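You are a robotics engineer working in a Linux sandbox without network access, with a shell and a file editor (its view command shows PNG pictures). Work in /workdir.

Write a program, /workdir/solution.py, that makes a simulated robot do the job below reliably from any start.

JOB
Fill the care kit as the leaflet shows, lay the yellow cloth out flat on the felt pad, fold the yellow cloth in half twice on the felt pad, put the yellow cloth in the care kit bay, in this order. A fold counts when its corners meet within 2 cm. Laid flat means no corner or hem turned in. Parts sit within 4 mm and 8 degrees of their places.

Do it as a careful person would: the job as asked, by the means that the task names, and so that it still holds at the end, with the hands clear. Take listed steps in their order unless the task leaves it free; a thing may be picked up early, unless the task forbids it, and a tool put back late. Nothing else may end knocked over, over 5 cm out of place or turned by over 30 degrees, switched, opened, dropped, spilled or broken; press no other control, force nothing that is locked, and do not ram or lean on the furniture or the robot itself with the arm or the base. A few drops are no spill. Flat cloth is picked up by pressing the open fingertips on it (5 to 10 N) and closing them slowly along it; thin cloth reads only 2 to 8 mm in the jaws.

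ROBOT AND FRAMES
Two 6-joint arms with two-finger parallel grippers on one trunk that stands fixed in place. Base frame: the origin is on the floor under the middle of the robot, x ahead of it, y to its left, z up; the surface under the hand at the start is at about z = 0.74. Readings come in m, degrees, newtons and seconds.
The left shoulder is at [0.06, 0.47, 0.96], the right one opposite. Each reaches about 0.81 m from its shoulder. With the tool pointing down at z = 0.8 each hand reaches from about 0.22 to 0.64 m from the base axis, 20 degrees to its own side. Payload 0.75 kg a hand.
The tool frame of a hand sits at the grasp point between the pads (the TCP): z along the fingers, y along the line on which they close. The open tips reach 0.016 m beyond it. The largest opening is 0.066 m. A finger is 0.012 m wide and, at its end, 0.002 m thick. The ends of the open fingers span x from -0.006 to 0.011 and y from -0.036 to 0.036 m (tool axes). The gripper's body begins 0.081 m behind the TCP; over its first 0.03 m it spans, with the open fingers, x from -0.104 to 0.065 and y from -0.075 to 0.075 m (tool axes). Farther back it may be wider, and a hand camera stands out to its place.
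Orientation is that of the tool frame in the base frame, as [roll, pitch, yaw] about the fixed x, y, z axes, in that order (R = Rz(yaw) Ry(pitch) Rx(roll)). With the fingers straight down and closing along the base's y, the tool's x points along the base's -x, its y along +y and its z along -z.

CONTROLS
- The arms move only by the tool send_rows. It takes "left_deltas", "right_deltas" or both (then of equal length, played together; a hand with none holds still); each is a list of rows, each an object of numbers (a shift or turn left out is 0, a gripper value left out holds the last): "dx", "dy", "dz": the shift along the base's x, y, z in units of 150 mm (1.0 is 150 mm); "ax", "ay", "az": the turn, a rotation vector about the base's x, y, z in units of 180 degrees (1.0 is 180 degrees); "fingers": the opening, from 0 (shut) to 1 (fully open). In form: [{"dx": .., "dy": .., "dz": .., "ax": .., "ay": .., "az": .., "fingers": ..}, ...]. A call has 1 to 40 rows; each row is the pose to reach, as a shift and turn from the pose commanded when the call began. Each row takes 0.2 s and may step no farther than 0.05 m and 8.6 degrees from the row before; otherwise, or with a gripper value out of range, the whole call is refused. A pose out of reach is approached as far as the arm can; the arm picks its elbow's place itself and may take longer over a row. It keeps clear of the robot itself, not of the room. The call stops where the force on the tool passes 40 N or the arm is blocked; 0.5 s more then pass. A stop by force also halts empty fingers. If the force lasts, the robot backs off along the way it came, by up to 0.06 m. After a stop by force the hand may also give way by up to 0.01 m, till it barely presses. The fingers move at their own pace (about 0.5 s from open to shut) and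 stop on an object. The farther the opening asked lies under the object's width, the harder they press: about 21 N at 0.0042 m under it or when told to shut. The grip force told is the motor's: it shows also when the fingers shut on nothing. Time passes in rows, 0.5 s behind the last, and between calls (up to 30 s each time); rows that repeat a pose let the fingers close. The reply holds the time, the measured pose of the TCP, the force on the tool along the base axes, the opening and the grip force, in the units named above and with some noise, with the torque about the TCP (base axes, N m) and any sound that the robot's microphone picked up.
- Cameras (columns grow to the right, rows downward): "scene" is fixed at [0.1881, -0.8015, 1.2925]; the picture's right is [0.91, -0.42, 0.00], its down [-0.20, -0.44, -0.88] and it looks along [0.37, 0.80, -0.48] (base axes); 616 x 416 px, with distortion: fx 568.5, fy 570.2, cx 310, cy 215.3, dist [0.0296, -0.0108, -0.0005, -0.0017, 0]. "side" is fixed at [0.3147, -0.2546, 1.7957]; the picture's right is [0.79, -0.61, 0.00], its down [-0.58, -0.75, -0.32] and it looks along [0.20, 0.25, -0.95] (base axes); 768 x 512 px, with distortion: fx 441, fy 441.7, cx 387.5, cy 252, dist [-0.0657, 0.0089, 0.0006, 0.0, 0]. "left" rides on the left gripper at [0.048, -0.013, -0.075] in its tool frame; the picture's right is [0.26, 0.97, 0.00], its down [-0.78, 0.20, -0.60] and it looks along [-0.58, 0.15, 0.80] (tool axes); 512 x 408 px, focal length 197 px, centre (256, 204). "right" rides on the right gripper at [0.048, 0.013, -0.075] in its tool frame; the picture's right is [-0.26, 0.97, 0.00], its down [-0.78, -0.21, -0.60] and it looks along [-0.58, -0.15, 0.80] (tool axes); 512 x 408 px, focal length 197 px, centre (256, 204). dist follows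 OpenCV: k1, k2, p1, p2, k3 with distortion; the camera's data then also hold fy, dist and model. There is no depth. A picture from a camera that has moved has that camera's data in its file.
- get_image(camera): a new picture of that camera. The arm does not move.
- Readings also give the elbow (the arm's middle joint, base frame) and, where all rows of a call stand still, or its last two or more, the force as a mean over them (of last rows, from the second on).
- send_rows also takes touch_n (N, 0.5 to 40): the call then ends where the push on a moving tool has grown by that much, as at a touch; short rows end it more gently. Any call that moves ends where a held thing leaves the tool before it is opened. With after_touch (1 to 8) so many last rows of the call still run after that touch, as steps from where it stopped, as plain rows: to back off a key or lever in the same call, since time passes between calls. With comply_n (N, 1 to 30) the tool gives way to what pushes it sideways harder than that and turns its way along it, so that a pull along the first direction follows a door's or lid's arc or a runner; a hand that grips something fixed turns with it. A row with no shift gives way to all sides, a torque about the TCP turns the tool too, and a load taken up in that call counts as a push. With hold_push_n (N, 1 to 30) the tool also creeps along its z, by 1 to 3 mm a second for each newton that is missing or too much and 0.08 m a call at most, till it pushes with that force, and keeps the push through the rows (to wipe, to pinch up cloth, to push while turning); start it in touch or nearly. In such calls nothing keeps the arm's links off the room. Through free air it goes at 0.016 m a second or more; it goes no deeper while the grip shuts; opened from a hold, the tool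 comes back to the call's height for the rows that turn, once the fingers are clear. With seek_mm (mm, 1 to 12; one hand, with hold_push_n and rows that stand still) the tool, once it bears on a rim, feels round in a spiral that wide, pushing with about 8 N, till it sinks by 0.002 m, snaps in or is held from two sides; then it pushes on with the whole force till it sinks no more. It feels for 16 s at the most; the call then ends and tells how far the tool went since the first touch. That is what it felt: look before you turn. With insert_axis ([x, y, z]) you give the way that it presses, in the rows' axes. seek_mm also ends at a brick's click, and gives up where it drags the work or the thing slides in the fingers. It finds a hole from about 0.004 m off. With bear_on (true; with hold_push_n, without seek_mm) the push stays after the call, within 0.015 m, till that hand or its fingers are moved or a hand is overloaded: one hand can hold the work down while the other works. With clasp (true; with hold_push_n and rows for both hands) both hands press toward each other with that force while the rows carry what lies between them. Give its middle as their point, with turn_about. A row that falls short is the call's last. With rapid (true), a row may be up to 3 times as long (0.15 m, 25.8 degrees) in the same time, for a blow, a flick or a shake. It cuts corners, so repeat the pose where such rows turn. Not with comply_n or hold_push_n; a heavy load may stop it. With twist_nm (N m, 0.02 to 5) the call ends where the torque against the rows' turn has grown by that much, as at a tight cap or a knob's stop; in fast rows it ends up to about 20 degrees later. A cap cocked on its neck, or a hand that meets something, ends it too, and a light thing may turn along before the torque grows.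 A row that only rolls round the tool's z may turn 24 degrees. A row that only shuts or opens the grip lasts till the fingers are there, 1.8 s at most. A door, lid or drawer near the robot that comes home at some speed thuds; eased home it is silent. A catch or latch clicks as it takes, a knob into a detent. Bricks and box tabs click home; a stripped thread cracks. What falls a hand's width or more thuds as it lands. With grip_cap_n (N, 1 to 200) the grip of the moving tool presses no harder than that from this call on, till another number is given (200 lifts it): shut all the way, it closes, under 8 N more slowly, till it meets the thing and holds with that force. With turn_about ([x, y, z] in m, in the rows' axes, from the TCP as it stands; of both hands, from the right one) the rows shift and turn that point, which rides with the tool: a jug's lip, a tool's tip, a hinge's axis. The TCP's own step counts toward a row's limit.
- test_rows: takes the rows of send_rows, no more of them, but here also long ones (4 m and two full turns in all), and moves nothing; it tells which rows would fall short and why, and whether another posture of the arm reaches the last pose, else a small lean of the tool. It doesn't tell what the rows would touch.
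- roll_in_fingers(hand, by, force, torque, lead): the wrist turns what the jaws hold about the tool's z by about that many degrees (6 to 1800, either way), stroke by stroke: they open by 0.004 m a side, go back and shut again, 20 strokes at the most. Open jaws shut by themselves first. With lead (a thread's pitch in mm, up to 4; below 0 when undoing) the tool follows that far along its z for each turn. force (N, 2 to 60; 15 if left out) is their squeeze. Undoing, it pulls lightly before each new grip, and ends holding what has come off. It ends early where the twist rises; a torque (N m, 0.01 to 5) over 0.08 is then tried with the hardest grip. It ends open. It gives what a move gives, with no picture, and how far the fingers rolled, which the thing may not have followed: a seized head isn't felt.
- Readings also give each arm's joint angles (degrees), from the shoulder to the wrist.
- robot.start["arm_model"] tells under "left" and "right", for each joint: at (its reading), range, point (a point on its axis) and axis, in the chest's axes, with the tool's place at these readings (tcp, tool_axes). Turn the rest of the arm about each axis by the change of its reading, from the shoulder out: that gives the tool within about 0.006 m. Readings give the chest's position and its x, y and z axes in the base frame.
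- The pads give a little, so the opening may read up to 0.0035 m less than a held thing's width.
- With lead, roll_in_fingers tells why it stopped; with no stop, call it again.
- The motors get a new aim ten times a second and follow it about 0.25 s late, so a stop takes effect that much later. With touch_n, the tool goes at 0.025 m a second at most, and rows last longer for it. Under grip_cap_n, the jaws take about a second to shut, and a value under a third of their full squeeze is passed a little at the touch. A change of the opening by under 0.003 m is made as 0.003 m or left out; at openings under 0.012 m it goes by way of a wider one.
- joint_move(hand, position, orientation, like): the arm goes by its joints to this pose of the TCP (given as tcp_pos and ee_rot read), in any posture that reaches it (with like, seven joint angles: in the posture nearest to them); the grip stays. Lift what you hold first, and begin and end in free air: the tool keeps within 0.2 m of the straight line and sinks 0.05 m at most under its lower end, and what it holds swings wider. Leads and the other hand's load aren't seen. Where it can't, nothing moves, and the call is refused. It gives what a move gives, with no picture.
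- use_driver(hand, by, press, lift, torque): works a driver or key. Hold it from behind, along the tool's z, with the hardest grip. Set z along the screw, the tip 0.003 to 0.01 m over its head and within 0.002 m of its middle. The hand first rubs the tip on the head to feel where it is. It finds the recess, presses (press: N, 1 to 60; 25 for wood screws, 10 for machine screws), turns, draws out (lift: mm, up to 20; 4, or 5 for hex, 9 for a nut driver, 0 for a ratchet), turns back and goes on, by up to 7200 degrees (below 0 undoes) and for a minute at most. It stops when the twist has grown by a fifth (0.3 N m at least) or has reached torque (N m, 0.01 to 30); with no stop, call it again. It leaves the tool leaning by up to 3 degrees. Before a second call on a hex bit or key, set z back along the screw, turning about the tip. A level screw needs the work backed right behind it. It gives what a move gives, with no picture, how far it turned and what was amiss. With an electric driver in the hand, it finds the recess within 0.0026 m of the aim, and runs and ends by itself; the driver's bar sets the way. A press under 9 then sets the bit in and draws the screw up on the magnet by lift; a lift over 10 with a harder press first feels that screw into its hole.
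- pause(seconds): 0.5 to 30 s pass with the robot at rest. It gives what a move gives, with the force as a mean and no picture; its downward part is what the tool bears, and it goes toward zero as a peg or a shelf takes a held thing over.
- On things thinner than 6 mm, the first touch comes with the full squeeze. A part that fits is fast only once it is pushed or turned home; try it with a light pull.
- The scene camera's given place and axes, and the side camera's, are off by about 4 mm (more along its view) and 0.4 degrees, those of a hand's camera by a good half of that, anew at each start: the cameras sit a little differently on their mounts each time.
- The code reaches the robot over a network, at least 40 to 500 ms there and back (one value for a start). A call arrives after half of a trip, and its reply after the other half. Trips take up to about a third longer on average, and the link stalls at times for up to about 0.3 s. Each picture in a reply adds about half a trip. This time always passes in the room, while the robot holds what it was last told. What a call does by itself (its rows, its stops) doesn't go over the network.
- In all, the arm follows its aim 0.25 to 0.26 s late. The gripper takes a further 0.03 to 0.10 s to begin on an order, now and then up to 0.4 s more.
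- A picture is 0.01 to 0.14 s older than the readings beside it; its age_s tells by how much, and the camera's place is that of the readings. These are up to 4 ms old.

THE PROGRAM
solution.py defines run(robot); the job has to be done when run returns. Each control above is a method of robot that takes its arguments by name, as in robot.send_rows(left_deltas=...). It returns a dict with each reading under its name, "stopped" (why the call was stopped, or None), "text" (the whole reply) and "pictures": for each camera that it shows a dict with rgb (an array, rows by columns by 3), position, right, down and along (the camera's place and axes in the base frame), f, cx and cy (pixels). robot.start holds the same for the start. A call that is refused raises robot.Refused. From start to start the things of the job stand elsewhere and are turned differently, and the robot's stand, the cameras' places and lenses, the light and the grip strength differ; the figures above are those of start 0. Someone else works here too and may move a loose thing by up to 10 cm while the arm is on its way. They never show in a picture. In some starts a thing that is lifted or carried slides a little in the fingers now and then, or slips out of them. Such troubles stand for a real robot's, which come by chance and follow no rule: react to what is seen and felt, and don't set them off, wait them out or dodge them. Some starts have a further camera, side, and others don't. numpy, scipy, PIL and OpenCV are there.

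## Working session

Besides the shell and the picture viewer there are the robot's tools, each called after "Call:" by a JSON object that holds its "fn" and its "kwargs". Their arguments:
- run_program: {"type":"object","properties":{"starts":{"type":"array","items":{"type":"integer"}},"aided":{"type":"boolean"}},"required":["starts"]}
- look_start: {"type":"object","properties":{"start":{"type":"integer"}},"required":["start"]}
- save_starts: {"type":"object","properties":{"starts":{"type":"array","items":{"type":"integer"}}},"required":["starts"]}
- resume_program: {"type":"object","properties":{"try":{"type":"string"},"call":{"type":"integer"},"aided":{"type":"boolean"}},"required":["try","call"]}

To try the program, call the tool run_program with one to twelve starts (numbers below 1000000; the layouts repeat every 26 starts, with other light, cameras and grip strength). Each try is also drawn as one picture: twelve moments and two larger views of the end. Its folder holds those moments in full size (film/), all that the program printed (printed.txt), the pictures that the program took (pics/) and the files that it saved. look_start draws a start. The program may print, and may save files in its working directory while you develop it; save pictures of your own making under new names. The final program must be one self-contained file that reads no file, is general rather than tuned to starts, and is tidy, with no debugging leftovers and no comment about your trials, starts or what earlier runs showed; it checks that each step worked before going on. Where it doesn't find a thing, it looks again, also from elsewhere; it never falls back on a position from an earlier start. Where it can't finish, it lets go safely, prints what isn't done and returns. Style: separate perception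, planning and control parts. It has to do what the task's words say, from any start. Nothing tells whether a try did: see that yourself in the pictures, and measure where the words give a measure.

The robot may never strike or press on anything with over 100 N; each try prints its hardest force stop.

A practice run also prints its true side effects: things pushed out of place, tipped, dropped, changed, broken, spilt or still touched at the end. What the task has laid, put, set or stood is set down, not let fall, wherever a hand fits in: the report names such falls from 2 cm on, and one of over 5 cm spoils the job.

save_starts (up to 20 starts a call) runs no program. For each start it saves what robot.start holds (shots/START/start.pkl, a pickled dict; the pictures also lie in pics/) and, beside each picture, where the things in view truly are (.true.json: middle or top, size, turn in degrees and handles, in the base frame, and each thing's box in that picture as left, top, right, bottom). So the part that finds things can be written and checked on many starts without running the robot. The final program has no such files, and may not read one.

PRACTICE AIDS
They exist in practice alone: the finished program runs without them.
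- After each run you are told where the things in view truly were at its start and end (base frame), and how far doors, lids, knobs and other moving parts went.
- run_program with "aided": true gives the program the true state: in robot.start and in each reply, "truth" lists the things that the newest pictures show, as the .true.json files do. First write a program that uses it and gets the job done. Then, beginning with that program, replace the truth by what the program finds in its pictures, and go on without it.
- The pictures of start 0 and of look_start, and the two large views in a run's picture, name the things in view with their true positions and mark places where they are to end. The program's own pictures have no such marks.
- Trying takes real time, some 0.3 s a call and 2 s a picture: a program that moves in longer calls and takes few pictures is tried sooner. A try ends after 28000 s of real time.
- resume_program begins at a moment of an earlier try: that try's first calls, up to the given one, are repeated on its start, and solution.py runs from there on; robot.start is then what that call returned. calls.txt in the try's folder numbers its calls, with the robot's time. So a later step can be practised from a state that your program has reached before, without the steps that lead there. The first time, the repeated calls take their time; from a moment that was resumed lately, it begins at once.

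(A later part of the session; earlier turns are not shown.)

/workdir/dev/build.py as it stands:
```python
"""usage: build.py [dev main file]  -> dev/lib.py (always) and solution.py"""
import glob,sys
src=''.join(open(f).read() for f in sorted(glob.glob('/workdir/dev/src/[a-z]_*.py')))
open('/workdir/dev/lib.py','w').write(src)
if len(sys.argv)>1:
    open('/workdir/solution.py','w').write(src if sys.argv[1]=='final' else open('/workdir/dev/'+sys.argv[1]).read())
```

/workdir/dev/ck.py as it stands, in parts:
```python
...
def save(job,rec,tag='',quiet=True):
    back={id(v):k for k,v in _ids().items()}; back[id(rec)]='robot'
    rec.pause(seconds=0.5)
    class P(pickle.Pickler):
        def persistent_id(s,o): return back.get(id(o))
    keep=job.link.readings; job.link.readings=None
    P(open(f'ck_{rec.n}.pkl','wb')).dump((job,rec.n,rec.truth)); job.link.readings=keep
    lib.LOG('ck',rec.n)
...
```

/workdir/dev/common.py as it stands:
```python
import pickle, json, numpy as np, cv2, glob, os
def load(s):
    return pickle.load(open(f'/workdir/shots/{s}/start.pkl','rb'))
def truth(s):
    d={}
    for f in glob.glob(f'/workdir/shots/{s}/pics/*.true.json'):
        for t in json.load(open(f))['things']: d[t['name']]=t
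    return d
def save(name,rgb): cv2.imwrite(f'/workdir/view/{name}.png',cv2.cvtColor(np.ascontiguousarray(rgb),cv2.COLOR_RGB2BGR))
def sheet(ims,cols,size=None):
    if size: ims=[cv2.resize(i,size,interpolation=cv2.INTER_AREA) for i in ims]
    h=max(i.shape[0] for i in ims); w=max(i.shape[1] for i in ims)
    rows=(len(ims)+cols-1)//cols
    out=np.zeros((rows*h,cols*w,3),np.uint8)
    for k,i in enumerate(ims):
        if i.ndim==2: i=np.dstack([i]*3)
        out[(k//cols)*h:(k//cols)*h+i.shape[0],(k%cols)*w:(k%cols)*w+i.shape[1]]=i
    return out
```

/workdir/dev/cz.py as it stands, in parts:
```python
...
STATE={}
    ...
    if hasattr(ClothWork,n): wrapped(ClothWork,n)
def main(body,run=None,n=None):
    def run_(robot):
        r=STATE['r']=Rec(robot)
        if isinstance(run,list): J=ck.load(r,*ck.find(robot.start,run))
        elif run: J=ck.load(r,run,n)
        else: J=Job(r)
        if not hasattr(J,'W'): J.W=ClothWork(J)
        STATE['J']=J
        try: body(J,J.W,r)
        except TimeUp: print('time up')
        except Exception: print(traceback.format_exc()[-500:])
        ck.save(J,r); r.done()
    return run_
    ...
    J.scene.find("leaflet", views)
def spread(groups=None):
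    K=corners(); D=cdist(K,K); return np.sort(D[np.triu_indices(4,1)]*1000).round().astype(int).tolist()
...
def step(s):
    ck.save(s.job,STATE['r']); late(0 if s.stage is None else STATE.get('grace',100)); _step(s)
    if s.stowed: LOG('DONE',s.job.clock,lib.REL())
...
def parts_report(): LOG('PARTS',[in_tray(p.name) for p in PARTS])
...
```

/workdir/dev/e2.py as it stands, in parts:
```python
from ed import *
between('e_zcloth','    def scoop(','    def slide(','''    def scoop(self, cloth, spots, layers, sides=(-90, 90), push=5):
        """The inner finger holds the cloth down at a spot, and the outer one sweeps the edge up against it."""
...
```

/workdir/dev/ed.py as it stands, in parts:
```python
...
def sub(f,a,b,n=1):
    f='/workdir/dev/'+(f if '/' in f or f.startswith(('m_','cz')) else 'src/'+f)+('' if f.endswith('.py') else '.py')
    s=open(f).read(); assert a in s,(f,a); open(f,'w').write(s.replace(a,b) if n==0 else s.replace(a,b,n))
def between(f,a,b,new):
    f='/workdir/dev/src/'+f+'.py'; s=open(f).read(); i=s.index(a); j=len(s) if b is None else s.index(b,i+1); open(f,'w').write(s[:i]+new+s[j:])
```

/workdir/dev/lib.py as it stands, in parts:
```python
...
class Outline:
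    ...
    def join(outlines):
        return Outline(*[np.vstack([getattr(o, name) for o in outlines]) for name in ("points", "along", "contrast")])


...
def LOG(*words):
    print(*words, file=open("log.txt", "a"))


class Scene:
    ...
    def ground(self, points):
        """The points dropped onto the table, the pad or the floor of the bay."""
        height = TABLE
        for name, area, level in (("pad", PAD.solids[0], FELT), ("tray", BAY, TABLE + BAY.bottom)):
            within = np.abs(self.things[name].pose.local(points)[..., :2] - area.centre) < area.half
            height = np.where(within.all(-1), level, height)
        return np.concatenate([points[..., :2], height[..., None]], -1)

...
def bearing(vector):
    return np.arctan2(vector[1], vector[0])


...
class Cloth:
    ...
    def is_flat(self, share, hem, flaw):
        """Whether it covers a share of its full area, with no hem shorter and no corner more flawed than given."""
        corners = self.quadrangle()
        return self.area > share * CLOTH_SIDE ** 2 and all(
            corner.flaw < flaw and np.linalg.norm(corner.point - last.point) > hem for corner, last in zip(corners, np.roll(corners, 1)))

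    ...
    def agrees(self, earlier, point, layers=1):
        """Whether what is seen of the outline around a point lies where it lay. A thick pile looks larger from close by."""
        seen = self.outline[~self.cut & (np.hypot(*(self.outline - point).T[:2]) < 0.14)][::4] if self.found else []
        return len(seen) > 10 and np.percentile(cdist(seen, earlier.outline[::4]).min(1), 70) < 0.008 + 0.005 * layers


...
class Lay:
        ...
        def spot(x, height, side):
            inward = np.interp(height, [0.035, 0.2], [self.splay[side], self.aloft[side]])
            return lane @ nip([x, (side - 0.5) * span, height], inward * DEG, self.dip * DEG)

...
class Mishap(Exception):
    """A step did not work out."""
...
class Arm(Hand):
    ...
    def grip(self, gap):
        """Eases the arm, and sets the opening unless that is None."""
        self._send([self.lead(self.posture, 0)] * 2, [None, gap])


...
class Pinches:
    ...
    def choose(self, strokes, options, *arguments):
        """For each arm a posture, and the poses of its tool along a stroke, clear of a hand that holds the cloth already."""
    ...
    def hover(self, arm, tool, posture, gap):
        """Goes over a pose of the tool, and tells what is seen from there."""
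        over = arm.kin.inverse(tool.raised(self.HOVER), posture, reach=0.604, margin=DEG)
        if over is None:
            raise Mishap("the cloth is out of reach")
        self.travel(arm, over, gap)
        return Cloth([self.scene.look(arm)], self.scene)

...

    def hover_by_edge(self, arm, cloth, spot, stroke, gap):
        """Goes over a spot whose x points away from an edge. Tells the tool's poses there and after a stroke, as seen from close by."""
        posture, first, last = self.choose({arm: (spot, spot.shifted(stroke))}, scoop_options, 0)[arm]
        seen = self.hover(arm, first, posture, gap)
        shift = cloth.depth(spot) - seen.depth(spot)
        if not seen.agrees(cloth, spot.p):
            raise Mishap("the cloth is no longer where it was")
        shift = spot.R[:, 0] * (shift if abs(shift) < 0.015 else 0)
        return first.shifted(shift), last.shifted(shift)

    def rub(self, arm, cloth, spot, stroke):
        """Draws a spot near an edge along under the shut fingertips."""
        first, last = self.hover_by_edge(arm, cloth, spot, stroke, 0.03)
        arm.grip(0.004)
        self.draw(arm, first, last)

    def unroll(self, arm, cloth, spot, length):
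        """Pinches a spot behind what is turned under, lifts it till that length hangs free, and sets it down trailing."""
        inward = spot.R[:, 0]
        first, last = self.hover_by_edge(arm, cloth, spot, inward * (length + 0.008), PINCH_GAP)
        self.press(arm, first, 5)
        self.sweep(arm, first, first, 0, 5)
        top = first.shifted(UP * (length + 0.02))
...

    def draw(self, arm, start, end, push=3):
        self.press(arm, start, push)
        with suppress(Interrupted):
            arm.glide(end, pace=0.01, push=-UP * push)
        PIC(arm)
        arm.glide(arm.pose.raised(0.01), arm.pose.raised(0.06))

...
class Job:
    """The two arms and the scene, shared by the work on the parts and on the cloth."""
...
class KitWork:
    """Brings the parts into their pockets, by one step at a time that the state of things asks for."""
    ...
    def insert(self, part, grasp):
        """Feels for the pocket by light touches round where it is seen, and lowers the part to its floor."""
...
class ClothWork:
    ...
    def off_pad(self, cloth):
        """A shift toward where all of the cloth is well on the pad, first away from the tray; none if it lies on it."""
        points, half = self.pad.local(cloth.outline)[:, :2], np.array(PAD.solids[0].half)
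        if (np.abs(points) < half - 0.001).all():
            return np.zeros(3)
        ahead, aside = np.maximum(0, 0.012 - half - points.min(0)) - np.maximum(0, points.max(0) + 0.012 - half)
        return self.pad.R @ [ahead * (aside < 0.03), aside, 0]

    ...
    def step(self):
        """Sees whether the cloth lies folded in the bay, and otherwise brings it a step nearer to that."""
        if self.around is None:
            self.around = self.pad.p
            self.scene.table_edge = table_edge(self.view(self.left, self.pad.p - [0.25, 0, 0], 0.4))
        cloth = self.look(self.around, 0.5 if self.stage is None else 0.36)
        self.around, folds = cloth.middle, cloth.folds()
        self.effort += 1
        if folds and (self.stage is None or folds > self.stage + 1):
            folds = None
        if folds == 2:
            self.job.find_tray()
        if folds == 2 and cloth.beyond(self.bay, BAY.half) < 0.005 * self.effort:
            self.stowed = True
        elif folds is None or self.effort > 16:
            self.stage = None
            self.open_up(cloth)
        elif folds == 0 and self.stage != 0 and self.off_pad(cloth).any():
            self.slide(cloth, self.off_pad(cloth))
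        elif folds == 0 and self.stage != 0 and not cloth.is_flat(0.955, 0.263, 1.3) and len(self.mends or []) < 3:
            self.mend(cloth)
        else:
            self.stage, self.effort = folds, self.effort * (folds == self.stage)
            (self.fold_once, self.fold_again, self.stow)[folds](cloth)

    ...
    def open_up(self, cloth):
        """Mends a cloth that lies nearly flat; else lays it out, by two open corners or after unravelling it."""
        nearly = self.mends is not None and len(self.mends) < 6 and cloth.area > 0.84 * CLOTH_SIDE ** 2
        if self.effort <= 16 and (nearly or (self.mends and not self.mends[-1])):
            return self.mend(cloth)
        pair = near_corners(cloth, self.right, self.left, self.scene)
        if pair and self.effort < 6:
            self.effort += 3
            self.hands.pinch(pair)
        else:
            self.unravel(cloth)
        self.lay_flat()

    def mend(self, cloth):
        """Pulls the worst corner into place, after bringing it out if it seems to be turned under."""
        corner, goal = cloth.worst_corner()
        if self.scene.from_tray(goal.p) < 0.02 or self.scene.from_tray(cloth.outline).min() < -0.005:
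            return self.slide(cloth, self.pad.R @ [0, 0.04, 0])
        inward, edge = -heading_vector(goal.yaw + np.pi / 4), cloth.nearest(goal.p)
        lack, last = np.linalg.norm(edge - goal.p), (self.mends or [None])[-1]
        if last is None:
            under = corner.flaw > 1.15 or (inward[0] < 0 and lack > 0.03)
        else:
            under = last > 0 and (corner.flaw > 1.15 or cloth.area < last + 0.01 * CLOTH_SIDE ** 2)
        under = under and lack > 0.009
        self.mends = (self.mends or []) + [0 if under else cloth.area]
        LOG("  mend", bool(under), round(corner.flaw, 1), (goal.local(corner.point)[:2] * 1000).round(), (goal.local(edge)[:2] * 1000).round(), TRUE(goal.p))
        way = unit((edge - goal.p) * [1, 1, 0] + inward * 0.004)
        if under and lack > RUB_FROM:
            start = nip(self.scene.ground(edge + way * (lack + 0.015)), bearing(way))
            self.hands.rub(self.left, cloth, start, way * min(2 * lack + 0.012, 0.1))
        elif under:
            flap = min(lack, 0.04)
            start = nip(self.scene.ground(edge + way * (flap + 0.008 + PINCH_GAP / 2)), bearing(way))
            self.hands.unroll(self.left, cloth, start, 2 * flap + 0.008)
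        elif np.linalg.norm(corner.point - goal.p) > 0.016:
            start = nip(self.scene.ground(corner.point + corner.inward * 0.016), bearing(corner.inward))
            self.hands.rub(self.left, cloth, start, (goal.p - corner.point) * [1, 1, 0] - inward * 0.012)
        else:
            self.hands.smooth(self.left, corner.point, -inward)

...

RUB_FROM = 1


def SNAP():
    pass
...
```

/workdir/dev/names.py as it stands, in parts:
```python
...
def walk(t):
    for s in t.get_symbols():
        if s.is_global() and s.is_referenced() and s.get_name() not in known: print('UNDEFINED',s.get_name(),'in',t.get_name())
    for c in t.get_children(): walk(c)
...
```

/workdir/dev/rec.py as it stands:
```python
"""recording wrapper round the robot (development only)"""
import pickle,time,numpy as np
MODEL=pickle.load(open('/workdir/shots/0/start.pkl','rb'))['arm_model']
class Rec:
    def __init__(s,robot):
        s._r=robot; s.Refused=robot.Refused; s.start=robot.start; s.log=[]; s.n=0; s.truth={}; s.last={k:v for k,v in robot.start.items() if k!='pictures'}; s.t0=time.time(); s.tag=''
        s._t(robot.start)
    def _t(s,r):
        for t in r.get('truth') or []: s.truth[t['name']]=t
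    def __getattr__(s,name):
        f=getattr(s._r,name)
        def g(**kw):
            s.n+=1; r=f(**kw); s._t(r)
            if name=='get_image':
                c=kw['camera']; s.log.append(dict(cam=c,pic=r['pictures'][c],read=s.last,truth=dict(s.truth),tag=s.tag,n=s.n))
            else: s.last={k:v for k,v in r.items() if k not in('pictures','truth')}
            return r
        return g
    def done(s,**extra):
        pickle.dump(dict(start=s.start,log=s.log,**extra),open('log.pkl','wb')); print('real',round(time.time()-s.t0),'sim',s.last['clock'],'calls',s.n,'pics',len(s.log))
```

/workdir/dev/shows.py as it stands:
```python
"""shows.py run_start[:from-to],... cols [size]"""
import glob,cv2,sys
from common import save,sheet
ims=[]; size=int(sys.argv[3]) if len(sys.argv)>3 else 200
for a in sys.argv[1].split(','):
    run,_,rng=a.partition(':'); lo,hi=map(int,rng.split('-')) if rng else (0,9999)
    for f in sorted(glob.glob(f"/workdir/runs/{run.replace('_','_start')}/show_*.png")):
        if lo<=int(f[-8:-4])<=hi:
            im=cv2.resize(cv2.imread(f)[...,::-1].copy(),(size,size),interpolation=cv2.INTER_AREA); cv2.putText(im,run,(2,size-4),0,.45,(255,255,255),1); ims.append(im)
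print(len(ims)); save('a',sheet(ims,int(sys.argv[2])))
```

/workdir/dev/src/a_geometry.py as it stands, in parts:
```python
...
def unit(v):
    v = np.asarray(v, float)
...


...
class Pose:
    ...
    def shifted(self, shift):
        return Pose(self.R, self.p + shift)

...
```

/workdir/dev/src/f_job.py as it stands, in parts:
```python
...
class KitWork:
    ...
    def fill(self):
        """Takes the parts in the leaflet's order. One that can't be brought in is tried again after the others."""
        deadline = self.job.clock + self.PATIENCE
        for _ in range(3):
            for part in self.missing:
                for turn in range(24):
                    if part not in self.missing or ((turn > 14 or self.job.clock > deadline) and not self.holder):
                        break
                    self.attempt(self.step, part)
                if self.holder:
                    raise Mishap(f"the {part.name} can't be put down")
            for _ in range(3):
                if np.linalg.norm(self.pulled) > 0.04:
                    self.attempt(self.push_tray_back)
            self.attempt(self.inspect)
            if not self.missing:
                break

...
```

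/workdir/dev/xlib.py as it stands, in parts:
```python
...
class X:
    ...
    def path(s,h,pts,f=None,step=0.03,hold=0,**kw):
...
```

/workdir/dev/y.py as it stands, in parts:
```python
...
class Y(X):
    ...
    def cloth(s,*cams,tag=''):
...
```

```bash
cd /workdir/runs; for s in 156 158 161 162 164 166 169 172 157 159 160 174; do echo "== $s"; python - $s <<'E'
import sys,re
L=open(f'149_start{sys.argv[1]}/log.txt').read().split('\n'); out=[]; t=''
for l in L:
    m=re.match(r'\[(\d+)\] t=(\d+) (\w+)',l)
    if m and m[3] in('take_lowest','lay_flat','slide','put_down'): out.append(f'[{m[1]} t{m[2]} {m[3][:6]}]')
    if l.startswith('shape'):
        m=re.match(r'shape (\S+) \[.*?\] (\[.*?\]) \S+ (\[.*?\])',l); out.append(f'\n  {m[1][1:4]}{m[2]}{m[3]} d{l[l.rfind("["):-1].split(", ")[4]}'.replace(', ',' '))
    if l.startswith('  mend'): out.append(re.sub(r'\s+',' ',l[6:]).replace('.',''))
    if l.startswith('  unroll'): out.append('UNROLL'+l[8:])
    if l.startswith('  spread'): out.append('sp'+l[8:])
    if l.startswith('MISHAP'): out.append('!'+l[7:50])
    if l.startswith('FLAT OK'): out.append('OK')
print(' '.join(out))
E
done
```

```text
== 156

  .20[87 136 106 137][1.0 2.1 2.2 2.5] d181 [42 t78 take_l] sp 0.63 True 
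  .94[264 276 277 271][1.5 0.5 0.7 0.3] d373 [144 t333 slide] 
  .97[275 274 259 273][0.9 0.9 0.8 0.5] d372  False 08 [-22 -7] [-18 -10] [19, 8, -4] 
  .00[279 280 278 281][0.6 0.7 0.7 0.5] d387 OK
== 158

  .20[89 186 73 135][1.2 1.7 0.6 2.5] d181 [49 t73 take_l] sp 0.58 True 
  .97[265 269 271 273][0.3 0.3 1.0 0.5] d366 [154 t298 slide] 
  .98[274 270 268 272][0.3 0.7 1.2 0.5] d366 [168 t315 slide] 
  .0[282 271 266 272][0.5 0.6 0.9 0.7] d366 OK
== 161

  .20[84 138 109 134][1.2 2.3 2.4 2.4] d181 [41 t77 take_l] sp 0.5 True 
  .99[275 279 278 274][0.4 0.5 0.6 0.4] d386 [145 t358 slide] 
  .99[280 283 275 274][0.4 0.7 0.6 0.3] d386 OK
== 162

  .20[85 136 108 133][1.2 2.0 2.1 2.5] d181 [41 t62 take_l] sp 0.54 True 
  .97[277 276 271 266][0.3 0.4 0.9 0.8] d371 [143 t298 slide] 
  .97[280 275 269 268][0.3 0.5 1.0 0.8] d372 OK
== 164

  .20[85 185 72 137][1.0 2.3 0.6 2.6] d181 [44 t56 take_l] sp 0.37 False 
  .95[269 277 271 263][0.3 0.4 0.7 0.3] d378 [149 t279 slide] 
  .97[270 279 271 268][0.3 0.5 0.7 0.6] d377 [163 t296 slide] 
  .97[274 279 267 268][0.4 0.4 1.1 0.4] d377 OK
== 166

  .20[88 183 70 135][1.2 1.8 0.8 2.3] d181 [42 t72 take_l] sp 0.39 False 
  .97[268 273 276 274][0.7 0.8 0.6 0.4] d381 [149 t329 slide] 
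  .98[276 277 273 272][0.6 0.8 0.7 0.4] d382 [164 t353 slide] 
  .98[270 277 272 278][0.7 0.8 0.6 0.4] d384 [178 t372 slide] 
  .99[270 275 274 278][0.7 0.9 0.7 0.3] d384 OK
== 169

  .20[84 137 109 134][1.1 2.1 2.2 2.5] d181 [41 t58 take_l] sp 0.59 True 
  .96[268 252 282 273][0.5 0.3 0.9 0.4] d370  False 09 [ 1 -28] [-12 -15] [17, 13, -4] 
  .97[272 278 267 270][0.3 0.3 1.0 0.5] d382 [157 t324 slide] 
  .97[272 281 268 270][0.3 0.7 1.2 0.4] d378 [168 t338 slide] 
  .98[276 270 268 270][0.4 0.9 1.3 0.3] d378 [179 t356 slide] 
  .98[277 276 264 274][0.5 0.7 1.0 0.3] d378 OK
== 172

  .20[85 186 72 135][1.2 2.0 0.6 2.5] d181 [41 t66 take_l] sp 0.35 False 
  .91[258 270 275 248][0.7 1.0 1.3 0.5] d362  False 07 [-15 -25] [-19 -24] [-18, -28, -1] 
  .95[280 264 273 264][0.4 0.9 0.9 0.4] d373 [166 t337 slide] 
  .96[271 269 281 263][0.4 0.8 1.2 0.4] d377 [181 t358 slide] 
  .97[276 270 280 264][0.5 0.9 1.2 0.3] d377 OK
== 157

  .20[81 133 109 134][1.2 2.1 2.1 2.6] d181 [42 t64 take_l] sp 0.52 True 
  .88[261 277 253 266][2.0 0.9 0.7 0.7] d345  False 07 [-14 -27] [-17 -28] [-35, 32, -1] 
  .89[251 279 260 270][1.2 0.7 0.4 0.8] d351  True 12 [-19 -1] [-17 -4] [-29, 0, -1] UNROLL 0.0019 
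  .78[178 275 255 266][1.0 0.9 0.4 0.9] d332  False 10 [-80 1] [-77 -13] [-85, 9, -2] 
  .87[258 276 252 267][1.0 0.7 0.4 1.0] d338  False 10 [-17 -33] [-18 -32] [-37, 36, -1] 
  .88[243 279 256 269][0.7 0.8 0.5 1.0] d347  True 08 [ -1 -37] [-10 -36] [38, -4, -5] UNROLL 0.0019 
  .56[83 287 249 268][1.0 1.4 0.6 1.0] d252  False 14 [ -19 -179] [ -77 -156] [162, -78, -18] !the cloth is out of reach [222 t423 put_do] 
  .55[82 287 251 263][1.0 1.6 0.6 1.0] d252 [233 t441 take_l] !the cloth is out of reach [260 t498 put_do] 
  .44[177 267 64 320][1.5 0.8 0.3 1.1] d268 [276 t526 take_l] sp 0.42 True [328 t633 lay_fl] 
  .85[256 263 271 250][0.8 0.9 0.5 0.9] d333  True 09 [-34 -38] [-35 -37] [38, -35, -9] UNROLL 0.0025 
  .62[185 183 268 251][1.5 1.0 0.6 1.0] d257 [360 t700 slide] 
  .64[279 98 271 261][0.8 inf 0.6 0.9] d260  False inf [-179 -43] [-113 -107] [116, -119, -28] !the cloth is out of reach [371 t715 put_do] 
  .64[280 96 272 261][0.8 inf 0.7 0.9] d260 [395 t762 take_l]
== 159

  .20[88 187 72 135][1.2 1.9 0.7 2.6] d181 [40 t66 take_l] sp 0.69 True 
  .84[238 206 275 277][0.7 4.4 1.2 0.4] d321 [144 t306 slide] 
  .85[266 202 269 277][0.7 0.4 1.8 0.3] d316  True 18 [-11 -69] [-20 -64] [50, 61, -4] 
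  .73[262 179 231 273][0.7 0.5 1.4 0.5] d316  False 14 [-33 -76] [-32 -76] [55, 62, -21] 
  .84[256 260 247 273][0.5 1.0 0.6 0.4] d342 [183 t360 slide] 
  .90[267 258 244 279][0.6 0.7 1.2 0.3] d364  True 12 [-28 -14] [-20 -19] [30, 4, -4] UNROLL 0.0022 
  .66[248 121 266 260][0.4 0.7 inf 0.5] d260  False inf [ -35 -147] [-95 -99] [148, 46, -36] 
  .69[274 123 278 260][0.6 0.8 1.4 0.4] d270 [237 t448 take_l] sp 0.32 False [292 t560 lay_fl] 
  .82[262 196 270 274][0.5 1.2 1.2 0.5] d333 [325 t624 lay_fl] 
  .85[264 220 268 270][0.3 0.7 1.0 0.4] d333 [343 t661 slide] 
  .86[278 206 270 272][0.3 0.7 inf 0.3] d314 [357 t680 slide] 
  .86[270 208 278 271][0.3 0.4 0.8 0.2] d291  True 08 [ -1 -64] [-10 -62] [66, 94, -4] 
  .74[265 133 279 272][0.4 0.4 1.2 0.3] d278  False 12 [ 3 -120] [-53 -78] [82, 118, -4] 
  .83[268 222 263 262][0.3 0.4 0.9 0.3] d317 [406 t762 take_l]
== 160

  .20[87 186 74 135][1.1 2.1 0.6 2.6] d181 [48 t74 take_l] sp 0.58 True 
  .97[269 273 278 273][0.3 0.3 0.6 0.5] d379 [155 t317 slide] 
  .97[272 270 277 272][0.4 0.7 0.6 0.4] d374 [169 t335 slide] 
  .94[279 257 227 273][0.4 0.5 2.8 0.4] d331  True 28 [-54 -29] [-50 -35] [71, 8, -5] UNROLL 0.0021 
  .50[174 305 266 100][inf 0.6 1.2 0.5] d264 [196 t383 slide] 
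  .53[209 328 198 104][inf 0.6 1.1 inf] d272  False inf [-115 -57] [-55 -92] [-170, -54, -8] 
  .52[168 320 190 139][inf 0.4 1.1 inf] d270 [229 t435 take_l] sp 0.26 False !the cloth is out of reach [274 t528 put_do] 
  .29[69 250 127 182][0.8 inf 2.9 0.8] d192 [289 t555 take_l] !a pose is out of reach [318 t618 put_do] 
  .35[176 148 130 207][1.2 0.9 2.3 1.5] d208 [333 t650 take_l]
== 174

  .20[90 186 73 134][1.3 1.6 0.6 2.5] d181 [40 t54 take_l] sp 0.75 True 
  .97[269 254 280 269][0.4 0.4 2.4 0.5] d358  True 24 [ -2 -28] [-16 -16] [25, 23, -4] UNROLL 0.0026 
  .76[270 131 291 260][0.4 0.6 inf 0.4] d263  False inf [ -17 -148] [-89 -84] [107, 80, -4] 
  .76[283 126 299 267][0.5 0.8 2.5 0.3] d272 [187 t351 take_l] sp 0.42 False [240 t455 lay_fl] 
  .73[223 222 228 251][0.6 1.2 0.6 2.0] d299 [264 t503 take_l] sp 0.48 False [317 t615 lay_fl] 
  .88[269 272 253 265][0.5 0.4 0.6 1.2] d358  True 12 [ -7 -18] [-10 -20] [-31, 16, -14] UNROLL 0.0022 
  .75[272 244 171 238][0.3 0.8 2.1 inf] d278  False inf [-50 -99] [-55 -95] [-101, 58, -21] 
  .92[273 244 266 270][0.3 0.8 1.7 1.3] d362  True 17 [-10 -31] [-12 -32] [7, 37, -4] 
  .82[273 179 266 272][0.3 0.8 0.7 1.4] d330  False 07 [ -7 -83] [-31 -64] [15, 85, -4] 
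  .93[268 270 269 264][0.5 0.8 0.8 1.1] d362 [390 t732 slide] 
  .97[276 277 265 275][0.7 0.7 0.7 1.0] d371 OK
```

```bash
cd /workdir/runs; for s in 156 158 161 162 164 166 169 172 159 160 174; do echo "$s $(grep '^  slide' 149_start$s/log.txt | cut -c9- | tr -s ' ' | tr '\n' '|')"; done; cd ../dev; python shows.py 149_160:150-200,149_157:140-200,149_159:140-215,149_174:140-175 7 220
```

```text
156 [0.544 0.188 0.744] [0.088 0.019 0. ] 0|
158 [0.436 0.33 0.744] [-0. 0.041 0. ] -8|[0.532 0.243 0.744] [0.123 0.004 0. ] -8|
161 [0.547 0.179 0.744] [0.094 0.013 0. ] -3|
162 [0.554 0.143 0.744] [0.095 0. 0. ] -2|
164 [0.44 0.311 0.744] [0.001 0.049 0. ] -8|[0.527 0.231 0.744] [0.128 0.005 0. ] -9|
166 [0.538 0.231 0.744] [0.113 0.017 0. ] -9|[0.621 0.316 0.745] [0.008 0.012 0. ] -11|[0.614 0.324 0.745] [0.006 0.012 0. ] -12|
169 [0.499 0.267 0.744] [0. 0.034 0. ] -4|[0.601 0.179 0.744] [0.102 0.001 0. ] -5|[0.63 0.27 0.745] [0.004 0.012 0. ] -6|
172 [0.414 0.279 0.743] [0.001 0.066 0. ] -5|[0.518 0.226 0.744] [0.131 0.005 0. ] -4|
159 [0.461 0.355 0.744] [0. 0.04 0. ] -11|[0.499 0.379 0.744] [0. 0.04 0. ] -20|[0.456 0.336 0.744] [0. 0.04 0. ] -12|[0.448 0.374 0.744] [0. 0.04 0. ] -11|
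160 [0.45 0.326 0.744] [0. 0.037 0. ] -9|[0.54 0.234 0.744] [0.12 0.001 0. ] -10|[0.472 0.356 0.745] [0. 0.04 0. ] 27|
174 [0.503 0.257 0.744] [ 0.147 -0. 0. ] -6|
16
```

View /workdir/view/a.png

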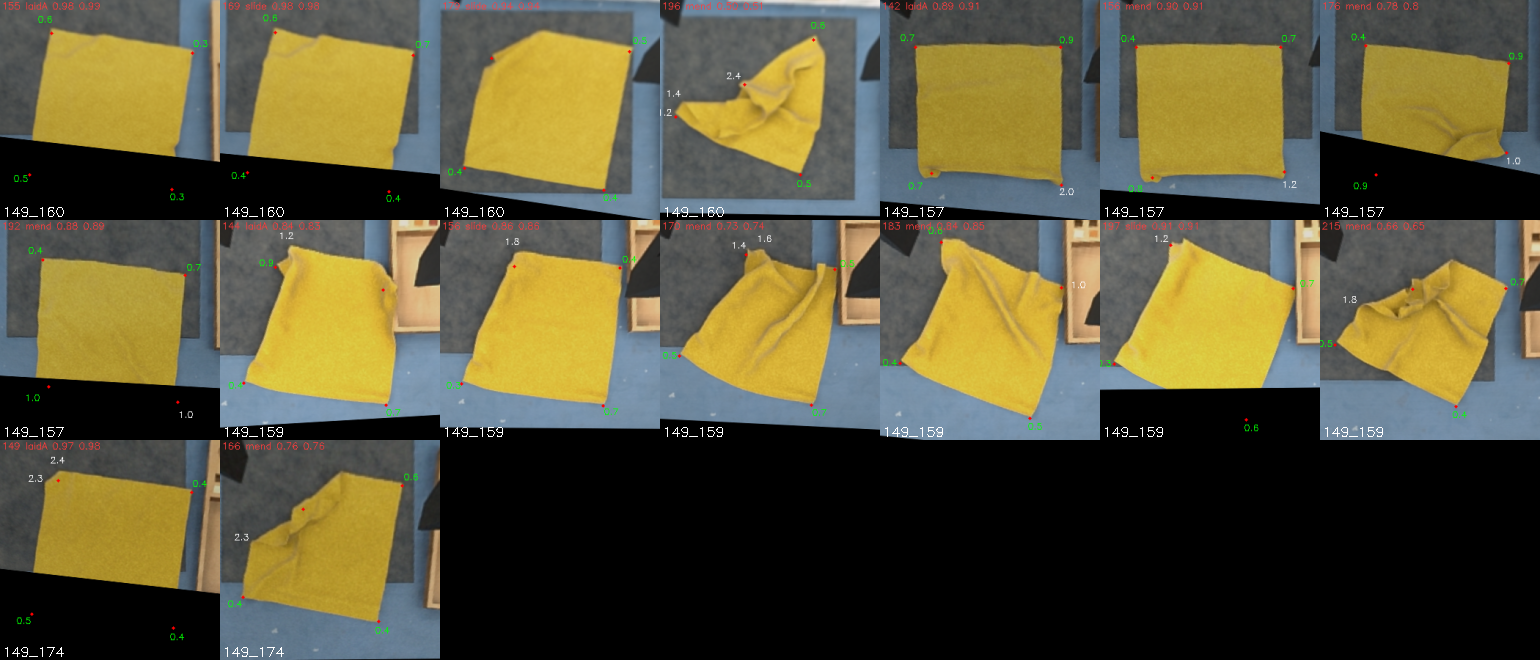

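```bash
cd /workdir/dev; cat > e.py <<'E'
from ed import *
between('e_zcloth','    def hover_by_edge(','    def draw(','''    def rub(self, arm, cloth, spot, stroke):
        """Draws a spot near the edge along under the shut fingertips. Its x points away from that edge."""
        posture, first, last = self.choose({arm: (spot, spot.shifted(stroke))}, scoop_options, 0)[arm]
        seen = self.hover(arm, first, posture, 0.03)
        shift = cloth.depth(spot) - seen.depth(spot)
        if not seen.agrees(cloth, spot.p):
            raise Mishap("the cloth is no longer where it was")
        shift = spot.R[:, 0] * (shift if abs(shift) < 0.015 else 0)
        arm.grip(0.004)
        self.draw(arm, first.shifted(shift), last.shifted(shift))

''')
between('g_cloth','        way = unit((edge - goal.p)','        elif np.linalg.norm(corner.point - goal.p) > 0.016','''        if under:
            way = unit((edge - goal.p) * [1, 1, 0] + inward * 0.004)
            tip_only = lack < 0.028 and corner.flaw > 1.6
            depth, length = (max(lack - 0.011, 0.007), 2 * lack) if tip_only else (lack + 0.015, min(2 * lack + 0.012, 0.1))
            self.hands.rub(self.left, cloth, nip(self.scene.ground(edge + way * depth), bearing(way)), way * length)
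''')
sub('g_cloth','RUB_FROM = 1\n\n\n','')
sub('g_cloth','cloth.area > 0.84 * CLOTH_SIDE','cloth.area > 0.81 * CLOTH_SIDE')
sub('g_cloth','''        if folds and (self.stage is None''','''        if folds is None and len(self.mends or []) >= 4 and cloth.is_flat(0.96, 0.245, np.inf):
            folds = 0
        if folds and (self.stage is None''')
sub('c_sight','corner.flaw < flaw and np','corner.flaw <= flaw and np')
sub('g_cloth','(np.abs(points) < half - 0.001).all()','(np.abs(points) < half + 0.002 * min(self.effort - 1, 4)).all()')
sub('g_cloth','''        deadline = self.job.clock + self.PATIENCE
        while not self.stowed and self.job.clock < deadline:''','''        deadline = self.job.clock + self.PATIENCE
        while not self.stowed and self.job.clock < deadline + 300 * (self.stage is not None):''')
E
PYTHONPATH=. python e.py; cat src/f_job.py; sed -n 1,22p src/a_geometry.py; grep -n "def LOG" -A6 src/*.py
```

```text
# ======================================================================================
# The job: getting about, and the survey
# ======================================================================================


class Job:
    """The two arms and the scene, shared by the work on the parts and on the cloth."""

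    def __init__(self, robot):
        self.link = Link(robot)
        self.calibration = Calibration(("left", "right"), Scene.LANDMARKS)
        self.left, self.right = self.arms = [Arm(self.link, hand, self.calibration) for hand in ("left", "right")]
        self.scene = Scene(self.link, self.calibration)
        self.parked = set()

    @property
    def clock(self):
        return self.link.readings["clock"]

    def other(self, arm):
        return self.left if arm is self.right else self.right

    def obstacles(self, arm):
        return self.scene.others() + [Limb(self.other(arm))]

    def travel(self, arm, posture, gap=None):
        """Swings an arm to a posture, and sets its opening. The other one makes way if it has to, and can.

        A waist that has turned inward lags by its backlash till it is eased."""
        other = self.other(arm)
        if other.gap > 0.02 and clearance(arm.kin, np.linspace(arm.posture, posture, 12)[3:], OPENING, [Limb(other)]).min() < 0.01:
            self.park(other)
        self.parked.discard(arm)
        inward = posture[0] > arm.posture[0] + 2 * DEG
        for stop in route(arm.kin, arm.posture, posture, self.obstacles(arm), arm.held):
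            arm.swing(stop)
        if inward or (gap is not None and abs(gap - arm.gap) > 0.0015):
            arm.grip(gap)

    def park(self, arm):
        if arm not in self.parked:
            pose = Pose(tool_rotation(0, 15 * DEG), np.array([0.38, arm.kin.shoulder[1], 1.0]))
            for stop in route(arm.kin, arm.posture, arm.posture_for(pose, Kinematics.EASY), self.obstacles(arm), arm.held):
                arm.swing(stop)
            self.parked.add(arm)

    def look_at(self, arm, target, distance, turn=0, lean=5, alone=True):
        if alone:
            self.park(self.other(arm))
        posture = viewpoint(arm, np.array(target), distance, turn * DEG, lean * DEG, self.obstacles(arm))
        if posture is None:
            raise Mishap("there is no place to look from")
        self.travel(arm, posture, None if arm.held else OPENING)
        return self.look(arm)

    def look(self, arm):
        """A view past what the hand holds."""
        view = self.scene.look(arm)
        for part in arm.load:
            view.paint(view.clear, part.pose.apply(part.shape.corners), 0, margin=4)
        return view

    def find_landmark(self, name, arm, targets):
        for turn, target in itertools.product((0, 40), targets):
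            if self.scene.find_landmark(name, arm, self.look_at(arm, [*target, TABLE], 0.38, turn)):
                return self.scene.things[name].pose.p
        raise Mishap(f"the {name} is not found")

    def find_tray(self):
        """Makes sure of the tray's place, and looks for it if it is no longer there."""
        known = self.scene.things.get("tray")
        if not known or not self.look_at(self.right, known.pose.p, 0.34).registered["tray"]:
            targets = [known.pose.p[:2]] if known else []
            tray = self.find_landmark("tray", self.right, targets + [(0.53, -0.08), (0.5, 0.1), (0.55, -0.3)])
            self.look_at(self.right, tray, 0.28, 60, 0)
        return self.scene.things["tray"].pose.p

    def survey(self):
        for _ in range(2):
            with suppress(Mishap):
                return self.find_fixtures()
        self.find_fixtures()

    def find_fixtures(self):
        """Finds the tray, the pad and the leaflet, and calibrates each arm by views of them from unlike postures."""
        self.find_tray()
        for arm, *view in ((self.right, 0.30, -50, 20), (self.right, 0.33, 0, 40), (self.left, 0.32, 0, 15), (self.left, 0.30, -40, 35)):
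            if self.look_at(arm, self.scene.things["tray"].pose.p, *view).registered["tray"] is False:
                self.find_tray()
        y = self.scene.things["tray"].pose.p[1]
        pad = self.find_landmark("pad", self.left, [(0.55, y + 0.32), (0.55, 0.4), (0.5, 0.15)])
        views = [self.look_at(self.left, pad, *view) for view in ((0.30, 60, 0), (0.30, -60, 10), (0.33, 20, 30))]
        self.scene.find("leaflet", views + [self.look_at(self.right, [0.66, pad[1] - 0.3, TABLE], 0.33, 10, 20)])


# ======================================================================================
# The job: the parts
# ======================================================================================


class KitWork:
    """Brings the parts into their pockets, by one step at a time that the state of things asks for."""

    PATIENCE = 1200     # seconds

    def __init__(self, job):
        self.job, self.scene, self.arms = job, job.scene, job.arms
        self.unsure = True              # whether things may have moved since they were looked for
        self.misses = Counter()         # how often a part couldn't be taken where it was seen
        self.strays = set()             # the parts that have been taken from where they were put out
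        self.pulled = np.zeros(3)       # how far the tray has been drawn in
        self.grasp = self.nominal = self.relay = None
        self.deliveries = 0

    @property
    def tray(self):
        return self.scene.things["tray"].pose

    @property
    def missing(self):
        return [part for part in PARTS if part.name not in self.scene.riders]

    @property
    def loose(self):
        return self.scene.others("tray", *self.scene.riders)

    @property
    def holder(self):
        return next((arm for arm in self.arms if arm.held), None)

    def fill(self):
        """Takes the parts in the leaflet's order. One that can't be brought in is tried again after the others."""
        deadline = self.job.clock + self.PATIENCE
        for _ in range(3):
            for part in self.missing:
                for turn in range(24):
                    if part not in self.missing or ((turn > 14 or self.job.clock > deadline) and not self.holder):
                        break
                    self.attempt(self.step, part)
                if self.holder:
                    raise Mishap(f"the {part.name} can't be put down")
            for _ in range(3):
                if np.linalg.norm(self.pulled) > 0.04:
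                    self.attempt(self.push_tray_back)
            self.attempt(self.inspect)
            if not self.missing:
                break

    def attempt(self, action, *arguments):
        try:
            action(*arguments)
        except Mishap as mishap:
            LOG("MISHAP", mishap)
            self.unsure = True
            for arm in self.arms:
                if arm.lost:
                    arm.held = None
                    LOG("  lost at", arm.pose.p.round(3))
                with suppress(Mishap):
                    if lowest(arm.pose, arm.held) < CLEAR_HEIGHT - 0.01:
                        arm.rise()

    def step(self, part):
        if self.unsure:
            self.look_around(part)
        elif self.holder:
            self.deliver(part)
        elif part.name not in self.scene.things:
            self.misses[part.name] += 1
            raise Mishap(f"the {part.name} is not found")
        elif (shift := plan_tray_shift(self.arms, self.missing, self.tray, self.loose)).any():
            self.shift_tray(shift)
        else:
            self.pick(part)

    # ---- looking

    def look_around(self, wanted):
        """Finds the tray and the loose things anew. A wanted part that isn't where the parts were put out is sought all over."""
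        job, scene = self.job, self.scene
        x, y, _ = job.find_tray()
        views = [job.look_at(job.right, [x + ahead, y + aside, TABLE], 0.30, turn)
                 for ahead, aside, turn in ((-0.07, -0.2, 0), (0.1, -0.15, 50), (0.15, -0.22, 0), (0.18, -0.04, 0))]
        parts = [part for part in self.missing if not (self.holder and part is wanted)]
        for part in parts:
            scene.things.pop(part.name, None)
        tidy = [part for part in parts if part.name not in self.strays and self.misses[part.name] % 3 < 2]
        sticks = [part for part in tidy if part.swatch]
        if scene.find("stick block", views) and sticks:
            block = scene.things["stick block"].middle
            scene.find_sticks(sticks, [job.look_at(job.right, block, 0.2, 0, 0), job.look_at(job.right, block, 0.2, 70, 0)])
        scene.find_apart([part.name for part in tidy if not part.swatch], views)
        for part in parts:
            if part.name not in scene.things:
                scene.find(part.name, views, fallen=True)
        for arm, ahead, aside in ((job.right, 0, 0), (job.right, -0.2, -0.05), (job.right, -0.05, -0.38), (job.right, 0.2, 0),
                                  (job.left, -0.1, 0.2), (job.left, 0.1, 0.3)):
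            if wanted in parts and wanted.name not in scene.things:
                scene.find(wanted.name, [job.look_at(arm, [x + ahead, y + aside, TABLE], 0.28, turn) for turn in (0, 50)], fallen=True)
        self.unsure = False

    def look_down(self, arm):
        """Makes sure, before a hand goes down, that the things in sight have not been moved."""
        view = self.job.look(arm)
        names = [name for name, thing in self.scene.things.items()
                 if name not in ("pad", "leaflet") and self.scene.from_tray(thing.middle) > 0]
        moved = [name for name in names if self.scene.misses(view, name)] + ["tray"] * (view.registered["tray"] is False)
        if moved:
            raise Mishap(f"the {moved[0]} is no longer where it was")

    def inspect(self):
        """Looks, from two sides if need be, whether the parts stand in their pockets. One that doesn't is missing again."""
        self.job.find_tray()
        doubtful = list(self.scene.riders)
        for turn in (0, 50):
            if doubtful:
                view = self.job.look_at(self.job.right, self.tray.apply([0.09, 0, TRAY_HEIGHT]), 0.22, turn, 15)
                doubtful = [name for name in doubtful if not self.scene.stands(name, view)]
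        for name in doubtful:
            LOG("  NOT SEATED", name)
            del self.scene.riders[name]
            self.strays.add(name)

    def check_hold(self, arm, afresh=False):
        if arm.lost:
            raise Mishap("the part has slipped out of the fingers")
        arm.held = self.scene.fit_held(arm, self.scene.look(arm), afresh)

    # ---- carrying

    def approach(self, arm, pose, near, gap=None):
        self.job.park(self.job.other(arm))
        self.job.travel(arm, arm.posture_for(aloft(arm, pose), near), gap)
        self.look_down(arm)

    def pick(self, part):
        planned = self.scene.things[part.name].pose
        plan = plan_carry(self.arms, part, planned, self.tray @ part.seat, self.scene.others(part.name))
        if plan is None:
            self.misses[part.name] += 1
            raise Mishap(f"no way is found to take the {part.name} to its pocket")
        (grasp, self.relay), self.deliveries = plan, 0
        LOG("pick", part.name, grasp.arm.hand, *grasp.hold[1:], round(grasp.cost, 1), self.relay and self.relay.p.round(2))
        arm, self.grasp, self.nominal = grasp.arm, grasp, grasp.tool.inverse() @ planned
        hover = hover_pose(arm.kin, grasp, self.scene.others())
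        self.approach(arm, hover, grasp.posture, grasp.gap)
        arm.glide(hover)
        if not self.scene.refine(part.name, self.scene.look(arm)):
            self.misses[part.name] += 1
            raise Mishap(f"the {part.name} is no longer where it was")
        tool = self.scene.things[part.name].pose @ self.nominal.inverse()
        arm.glide(tool.raised(0.02), tool, pace=0.015)
        arm.settle(tool, PADS, tolerance=0.0008, tries=2)
        arm.grip(0)
        LOG(f"  gripped {arm.gap * 1000:.1f} of {grasp.width * 1000:.1f}")
        if abs(arm.gap - grasp.width + 0.0015) > 0.003:
            arm.grip(grasp.gap)
            raise Mishap(f"the {part.name} is not in the fingers")
        turn, shift = tool.step_to(arm.pose).reshape(2, 3) @ tool.R
        arm.held = Thing(part.shape, Pose(rot_exp(turn * [1, 1, 0]), shift * [1, 0, 1]).inverse() @ self.nominal)
        del self.scene.things[part.name]
        self.strays.add(part.name)
        arm.rise()
        self.check_hold(arm, afresh=True)

    def deliver(self, part):
        """Puts the held part in its pocket; else, or if that has failed before, it is stood on the table."""
        things, self.deliveries = self.scene.others(), self.deliveries + 1
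        if self.relay:
            place = self.deliveries == 1 and plan_place(self.grasp, part, [self.relay], things, PICK_SPARE)
        elif place := self.deliveries < 3 and plan_place(self.grasp, part, [self.tray @ part.seat], things, PLACE_SPARE):
            return self.insert(part, place)
        place = place or plan_place(self.grasp, part, free_spots([self.holder], part, things, 6), things, PICK_SPARE)
        if not place:
            raise Mishap(f"there is no room to put the {part.name} down")
        self.stand(part, place)

    def stand(self, part, grasp):
        arm, spot = grasp.arm, grasp.tool @ self.nominal
        LOG("  stand", spot.p.round(3))
        self.approach(arm, spot @ arm.held.pose.inverse(), grasp.posture)
        self.check_hold(arm)
        tool = spot @ arm.held.pose.inverse()
        arm.glide(tool.raised(0.02), tool.raised(0.008))
        arm.glide(tool.raised(-0.002), pace=0.004)
        self.let_go(arm, grasp)
        self.scene.put(part.name, spot)

    def let_go(self, arm, grasp):
        if arm.lost:
            raise Mishap("the part has slipped out of the fingers")
        arm.grip(grasp.gap)
        arm.held = None
        arm.rise()

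    def insert(self, part, grasp):
        """Feels for the pocket by light touches round where it is seen, and lowers the part to its floor."""
        arm, depth = grasp.arm, TRAY_HEIGHT - part.pocket.bottom
        seat = self.tray.inverse() @ grasp.tool @ self.nominal

        def tool(height, aside=0.0):
            return (self.tray @ seat).shifted(UP * (depth + height) + aside) @ arm.held.pose.inverse()

        def sunk():
            return TABLE + TRAY_HEIGHT - arm.load[0].pose.p[2]

        self.approach(arm, tool(0), grasp.posture)
        self.check_hold(arm)
        for touches in (range(4), range(4, 10), range(10, 16)):
            arm.glide(tool(0.02))
            self.check_hold(arm)
            for touch in touches:
                aside = 0.0008 * np.sqrt(touch) * heading_vector(2.4 * touch)
                arm.glide(tool(0.004, aside), pace=0.01)
                arm.settle(tool(0.003, aside), arm.held.pose.p)
                before = self.foot(arm, seat); touch or PEEK(arm, part)
                arm.glide(tool(-0.005, aside), pace=0.004)
                LOG("  touch", touch, before[:2], self.foot(arm, seat)[:2], round(sunk() * 1000, 1))
                if sunk() > 0.002:
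                    arm.glide(tool(-depth - 0.0005), pace=0.004)
                    LOG("  floor", self.foot(arm, seat))
                if sunk() > max(0.006, depth - 0.006) or arm.lost:
                    return self.leave_in_tray(part, grasp, seat)
        raise Mishap(f"the {part.name} doesn't go into its pocket")

    def leave_in_tray(self, part, grasp, seat):
        self.job.calibration.loosen("tray", [0.2 * DEG, 0.0007, 0.0007])
        grasp.arm.grip(grasp.gap)
        grasp.arm.held = None
        grasp.arm.rise()
        self.scene.riders[part.name] = seat
        if not self.scene.stands(part.name, self.scene.look(grasp.arm)):
            self.inspect()

    def foot(self, arm, seat):
        return ((self.tray.local((arm.pose @ arm.held.pose).p) - seat.p) * 1000).round(1)

    # ---- sliding the tray

    def push_tray_back(self):
        self.job.find_tray()
        shift = unit(self.pulled) * 0.015 - self.pulled
        if tray_can_slide(self.tray, shift, self.loose):
            self.shift_tray(shift)

    def shift_tray(self, shift):
        """Takes the tray by its near wall, in line with its middle, and slides it."""
        before, things = self.tray, self.scene.others("tray", "pad")
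        way = before.R.T @ shift
        wall = nip([-0.146, np.clip(-0.16 * way[1] / way[0], -0.055, 0.055), TRAY_HEIGHT / 2], 0)
        ends = [before @ wall, (before @ wall).shifted(shift)]
        options = [(cost, arm, posture) for arm in self.arms
                   for posture, cost in zip(*scoop_options(arm.kin, farthest(arm.kin, ends), things, 0, skews=[0]))]
        if not options:
            raise Mishap("the tray is out of reach")
        _, arm, posture = min(options, key=lambda option: option[0])
        LOG("shift", shift.round(3), arm.hand, (posture / DEG).round())
        R = arm.kin.forward(posture).R
        self.approach(arm, Pose(R, ends[0].p - R @ TIPS), posture, 0.035)
        tool = Pose(R, (self.tray @ wall).p - R @ TIPS)
        arm.glide(tool.raised(0.025), tool, pace=0.015)
        arm.settle(tool, TIPS, tolerance=0.001, tries=2)
        try:
            arm.grip(0)
            LOG("  wall", arm.gap)
            if not 0.003 < arm.gap < 0.011:
                raise Mishap("the tray is not in the fingers")
            arm.glide(tool.shifted(shift), pace=0.006)
        finally:
            arm.grip(0.03)
        arm.rise()
        self.job.calibration.place("tray", before.shifted(shift))
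        self.job.find_tray()
        self.pulled += self.tray.p - before.p
        LOG("  moved", ((self.tray.p - before.p) * 1000).round(), round((self.tray.yaw - before.yaw) / DEG, 1))


def PEEK(arm, part):
    pass
import itertools
import re
from collections import Counter
from contextlib import suppress
from dataclasses import dataclass, replace

import cv2
import numpy as np
from scipy import ndimage
from scipy.optimize import linear_sum_assignment
from scipy.spatial.distance import cdist
from scipy.spatial.transform import Rotation

# ======================================================================================
# Geometry and kinematics
# ======================================================================================

UP = np.array([0.0, 0.0, 1.0])
DEG = np.pi / 180


def unit(v):
src/c_perception.py:481:def LOG(*words):
src/c_perception.py-482-    print(*words, file=open("log.txt", "a"))
src/c_perception.py-483-
src/c_perception.py-484-
src/c_perception.py-485-class Scene:
src/c_perception.py-486-    """Where the things are believed to be. `riders` are the parts in the tray, with their poses in its frame."""
src/c_perception.py-487-
```

```bash
cd /workdir/dev; python - <<'E'
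import re
cz=open('cz.py').read(); rec=open('rec.py').read()
rec=re.sub(r"MODEL=.*\n","",rec)
cz=cz[cz.index("START="):]
a=cz.index("def main("); b=cz.index("def spread(")
cz=cz[:a]+cz[b:]
cz=cz.replace("ck.save(s.job,STATE['r']); ","").replace("lib.LOG","LOG").replace("lib.REL","REL").replace("lib.","")
tail='''
STATE['real']=2900; STATE['grace']=350
_run=run; _ji=Job.__init__; _fill=KitWork.fill
def _init(s,robot): _ji(s,robot); STATE['J']=s
Job.__init__=_init
def _f(s): _fill(s); parts_report(); LOG('FILLED',s.job.clock,[p.name for p in s.missing])
KitWork.fill=_f
def run(robot):
    r=STATE['r']=Rec(robot)
    try: _run(r)
    except TimeUp: print('time up')
    except Exception: print(traceback.format_exc()[-500:])
    r.get_image(camera='scene'); parts_report(); r.done()
'''
open('hooks.txt','w').write("\nimport traceback,time,os\n"+rec+cz+tail)
E
python build.py; cat lib.py hooks.txt > ../solution.py; cd /tmp && python -c "
import sys; sys.path.insert(0,'/workdir'); import solution as s; print(s.run, s.SHOW, s.TRUE, s.REL, s.PIC, s.SNAP, s.PEEK)"; cd /workdir/dev; python - <<'E'
import ast
src=open('/workdir/dev/lib.py').read(); hk=open('/workdir/dev/hooks.txt').read()
def top(s):
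    o=set()
    for n in ast.parse(s).body:
        if isinstance(n,(ast.FunctionDef,ast.ClassDef)): o.add(n.name)
        elif isinstance(n,ast.Assign):
            for t in n.targets:
                for m in ast.walk(t):
                    if isinstance(m,ast.Name) and isinstance(m.ctx,ast.Store): o.add(m.id)
    return o
print(top(src)&top(hk))
E
```

```text
<function run at 0x7f1c5a8c2340> <function SHOW at 0x7f1c5a8c1440> <function TRUE at 0x7f1c5a8c0f40> <function <lambda> at 0x7f1c5a8c1d00> <function pic at 0x7f1c5a8c2200> <function snap at 0x7f1c5a8c1f80> <function <lambda> at 0x7f1c5a8c20c0>
{'run', 'SHOW', 'PIC', 'TRUE', 'SNAP', 'REL', 'PEEK'}
```

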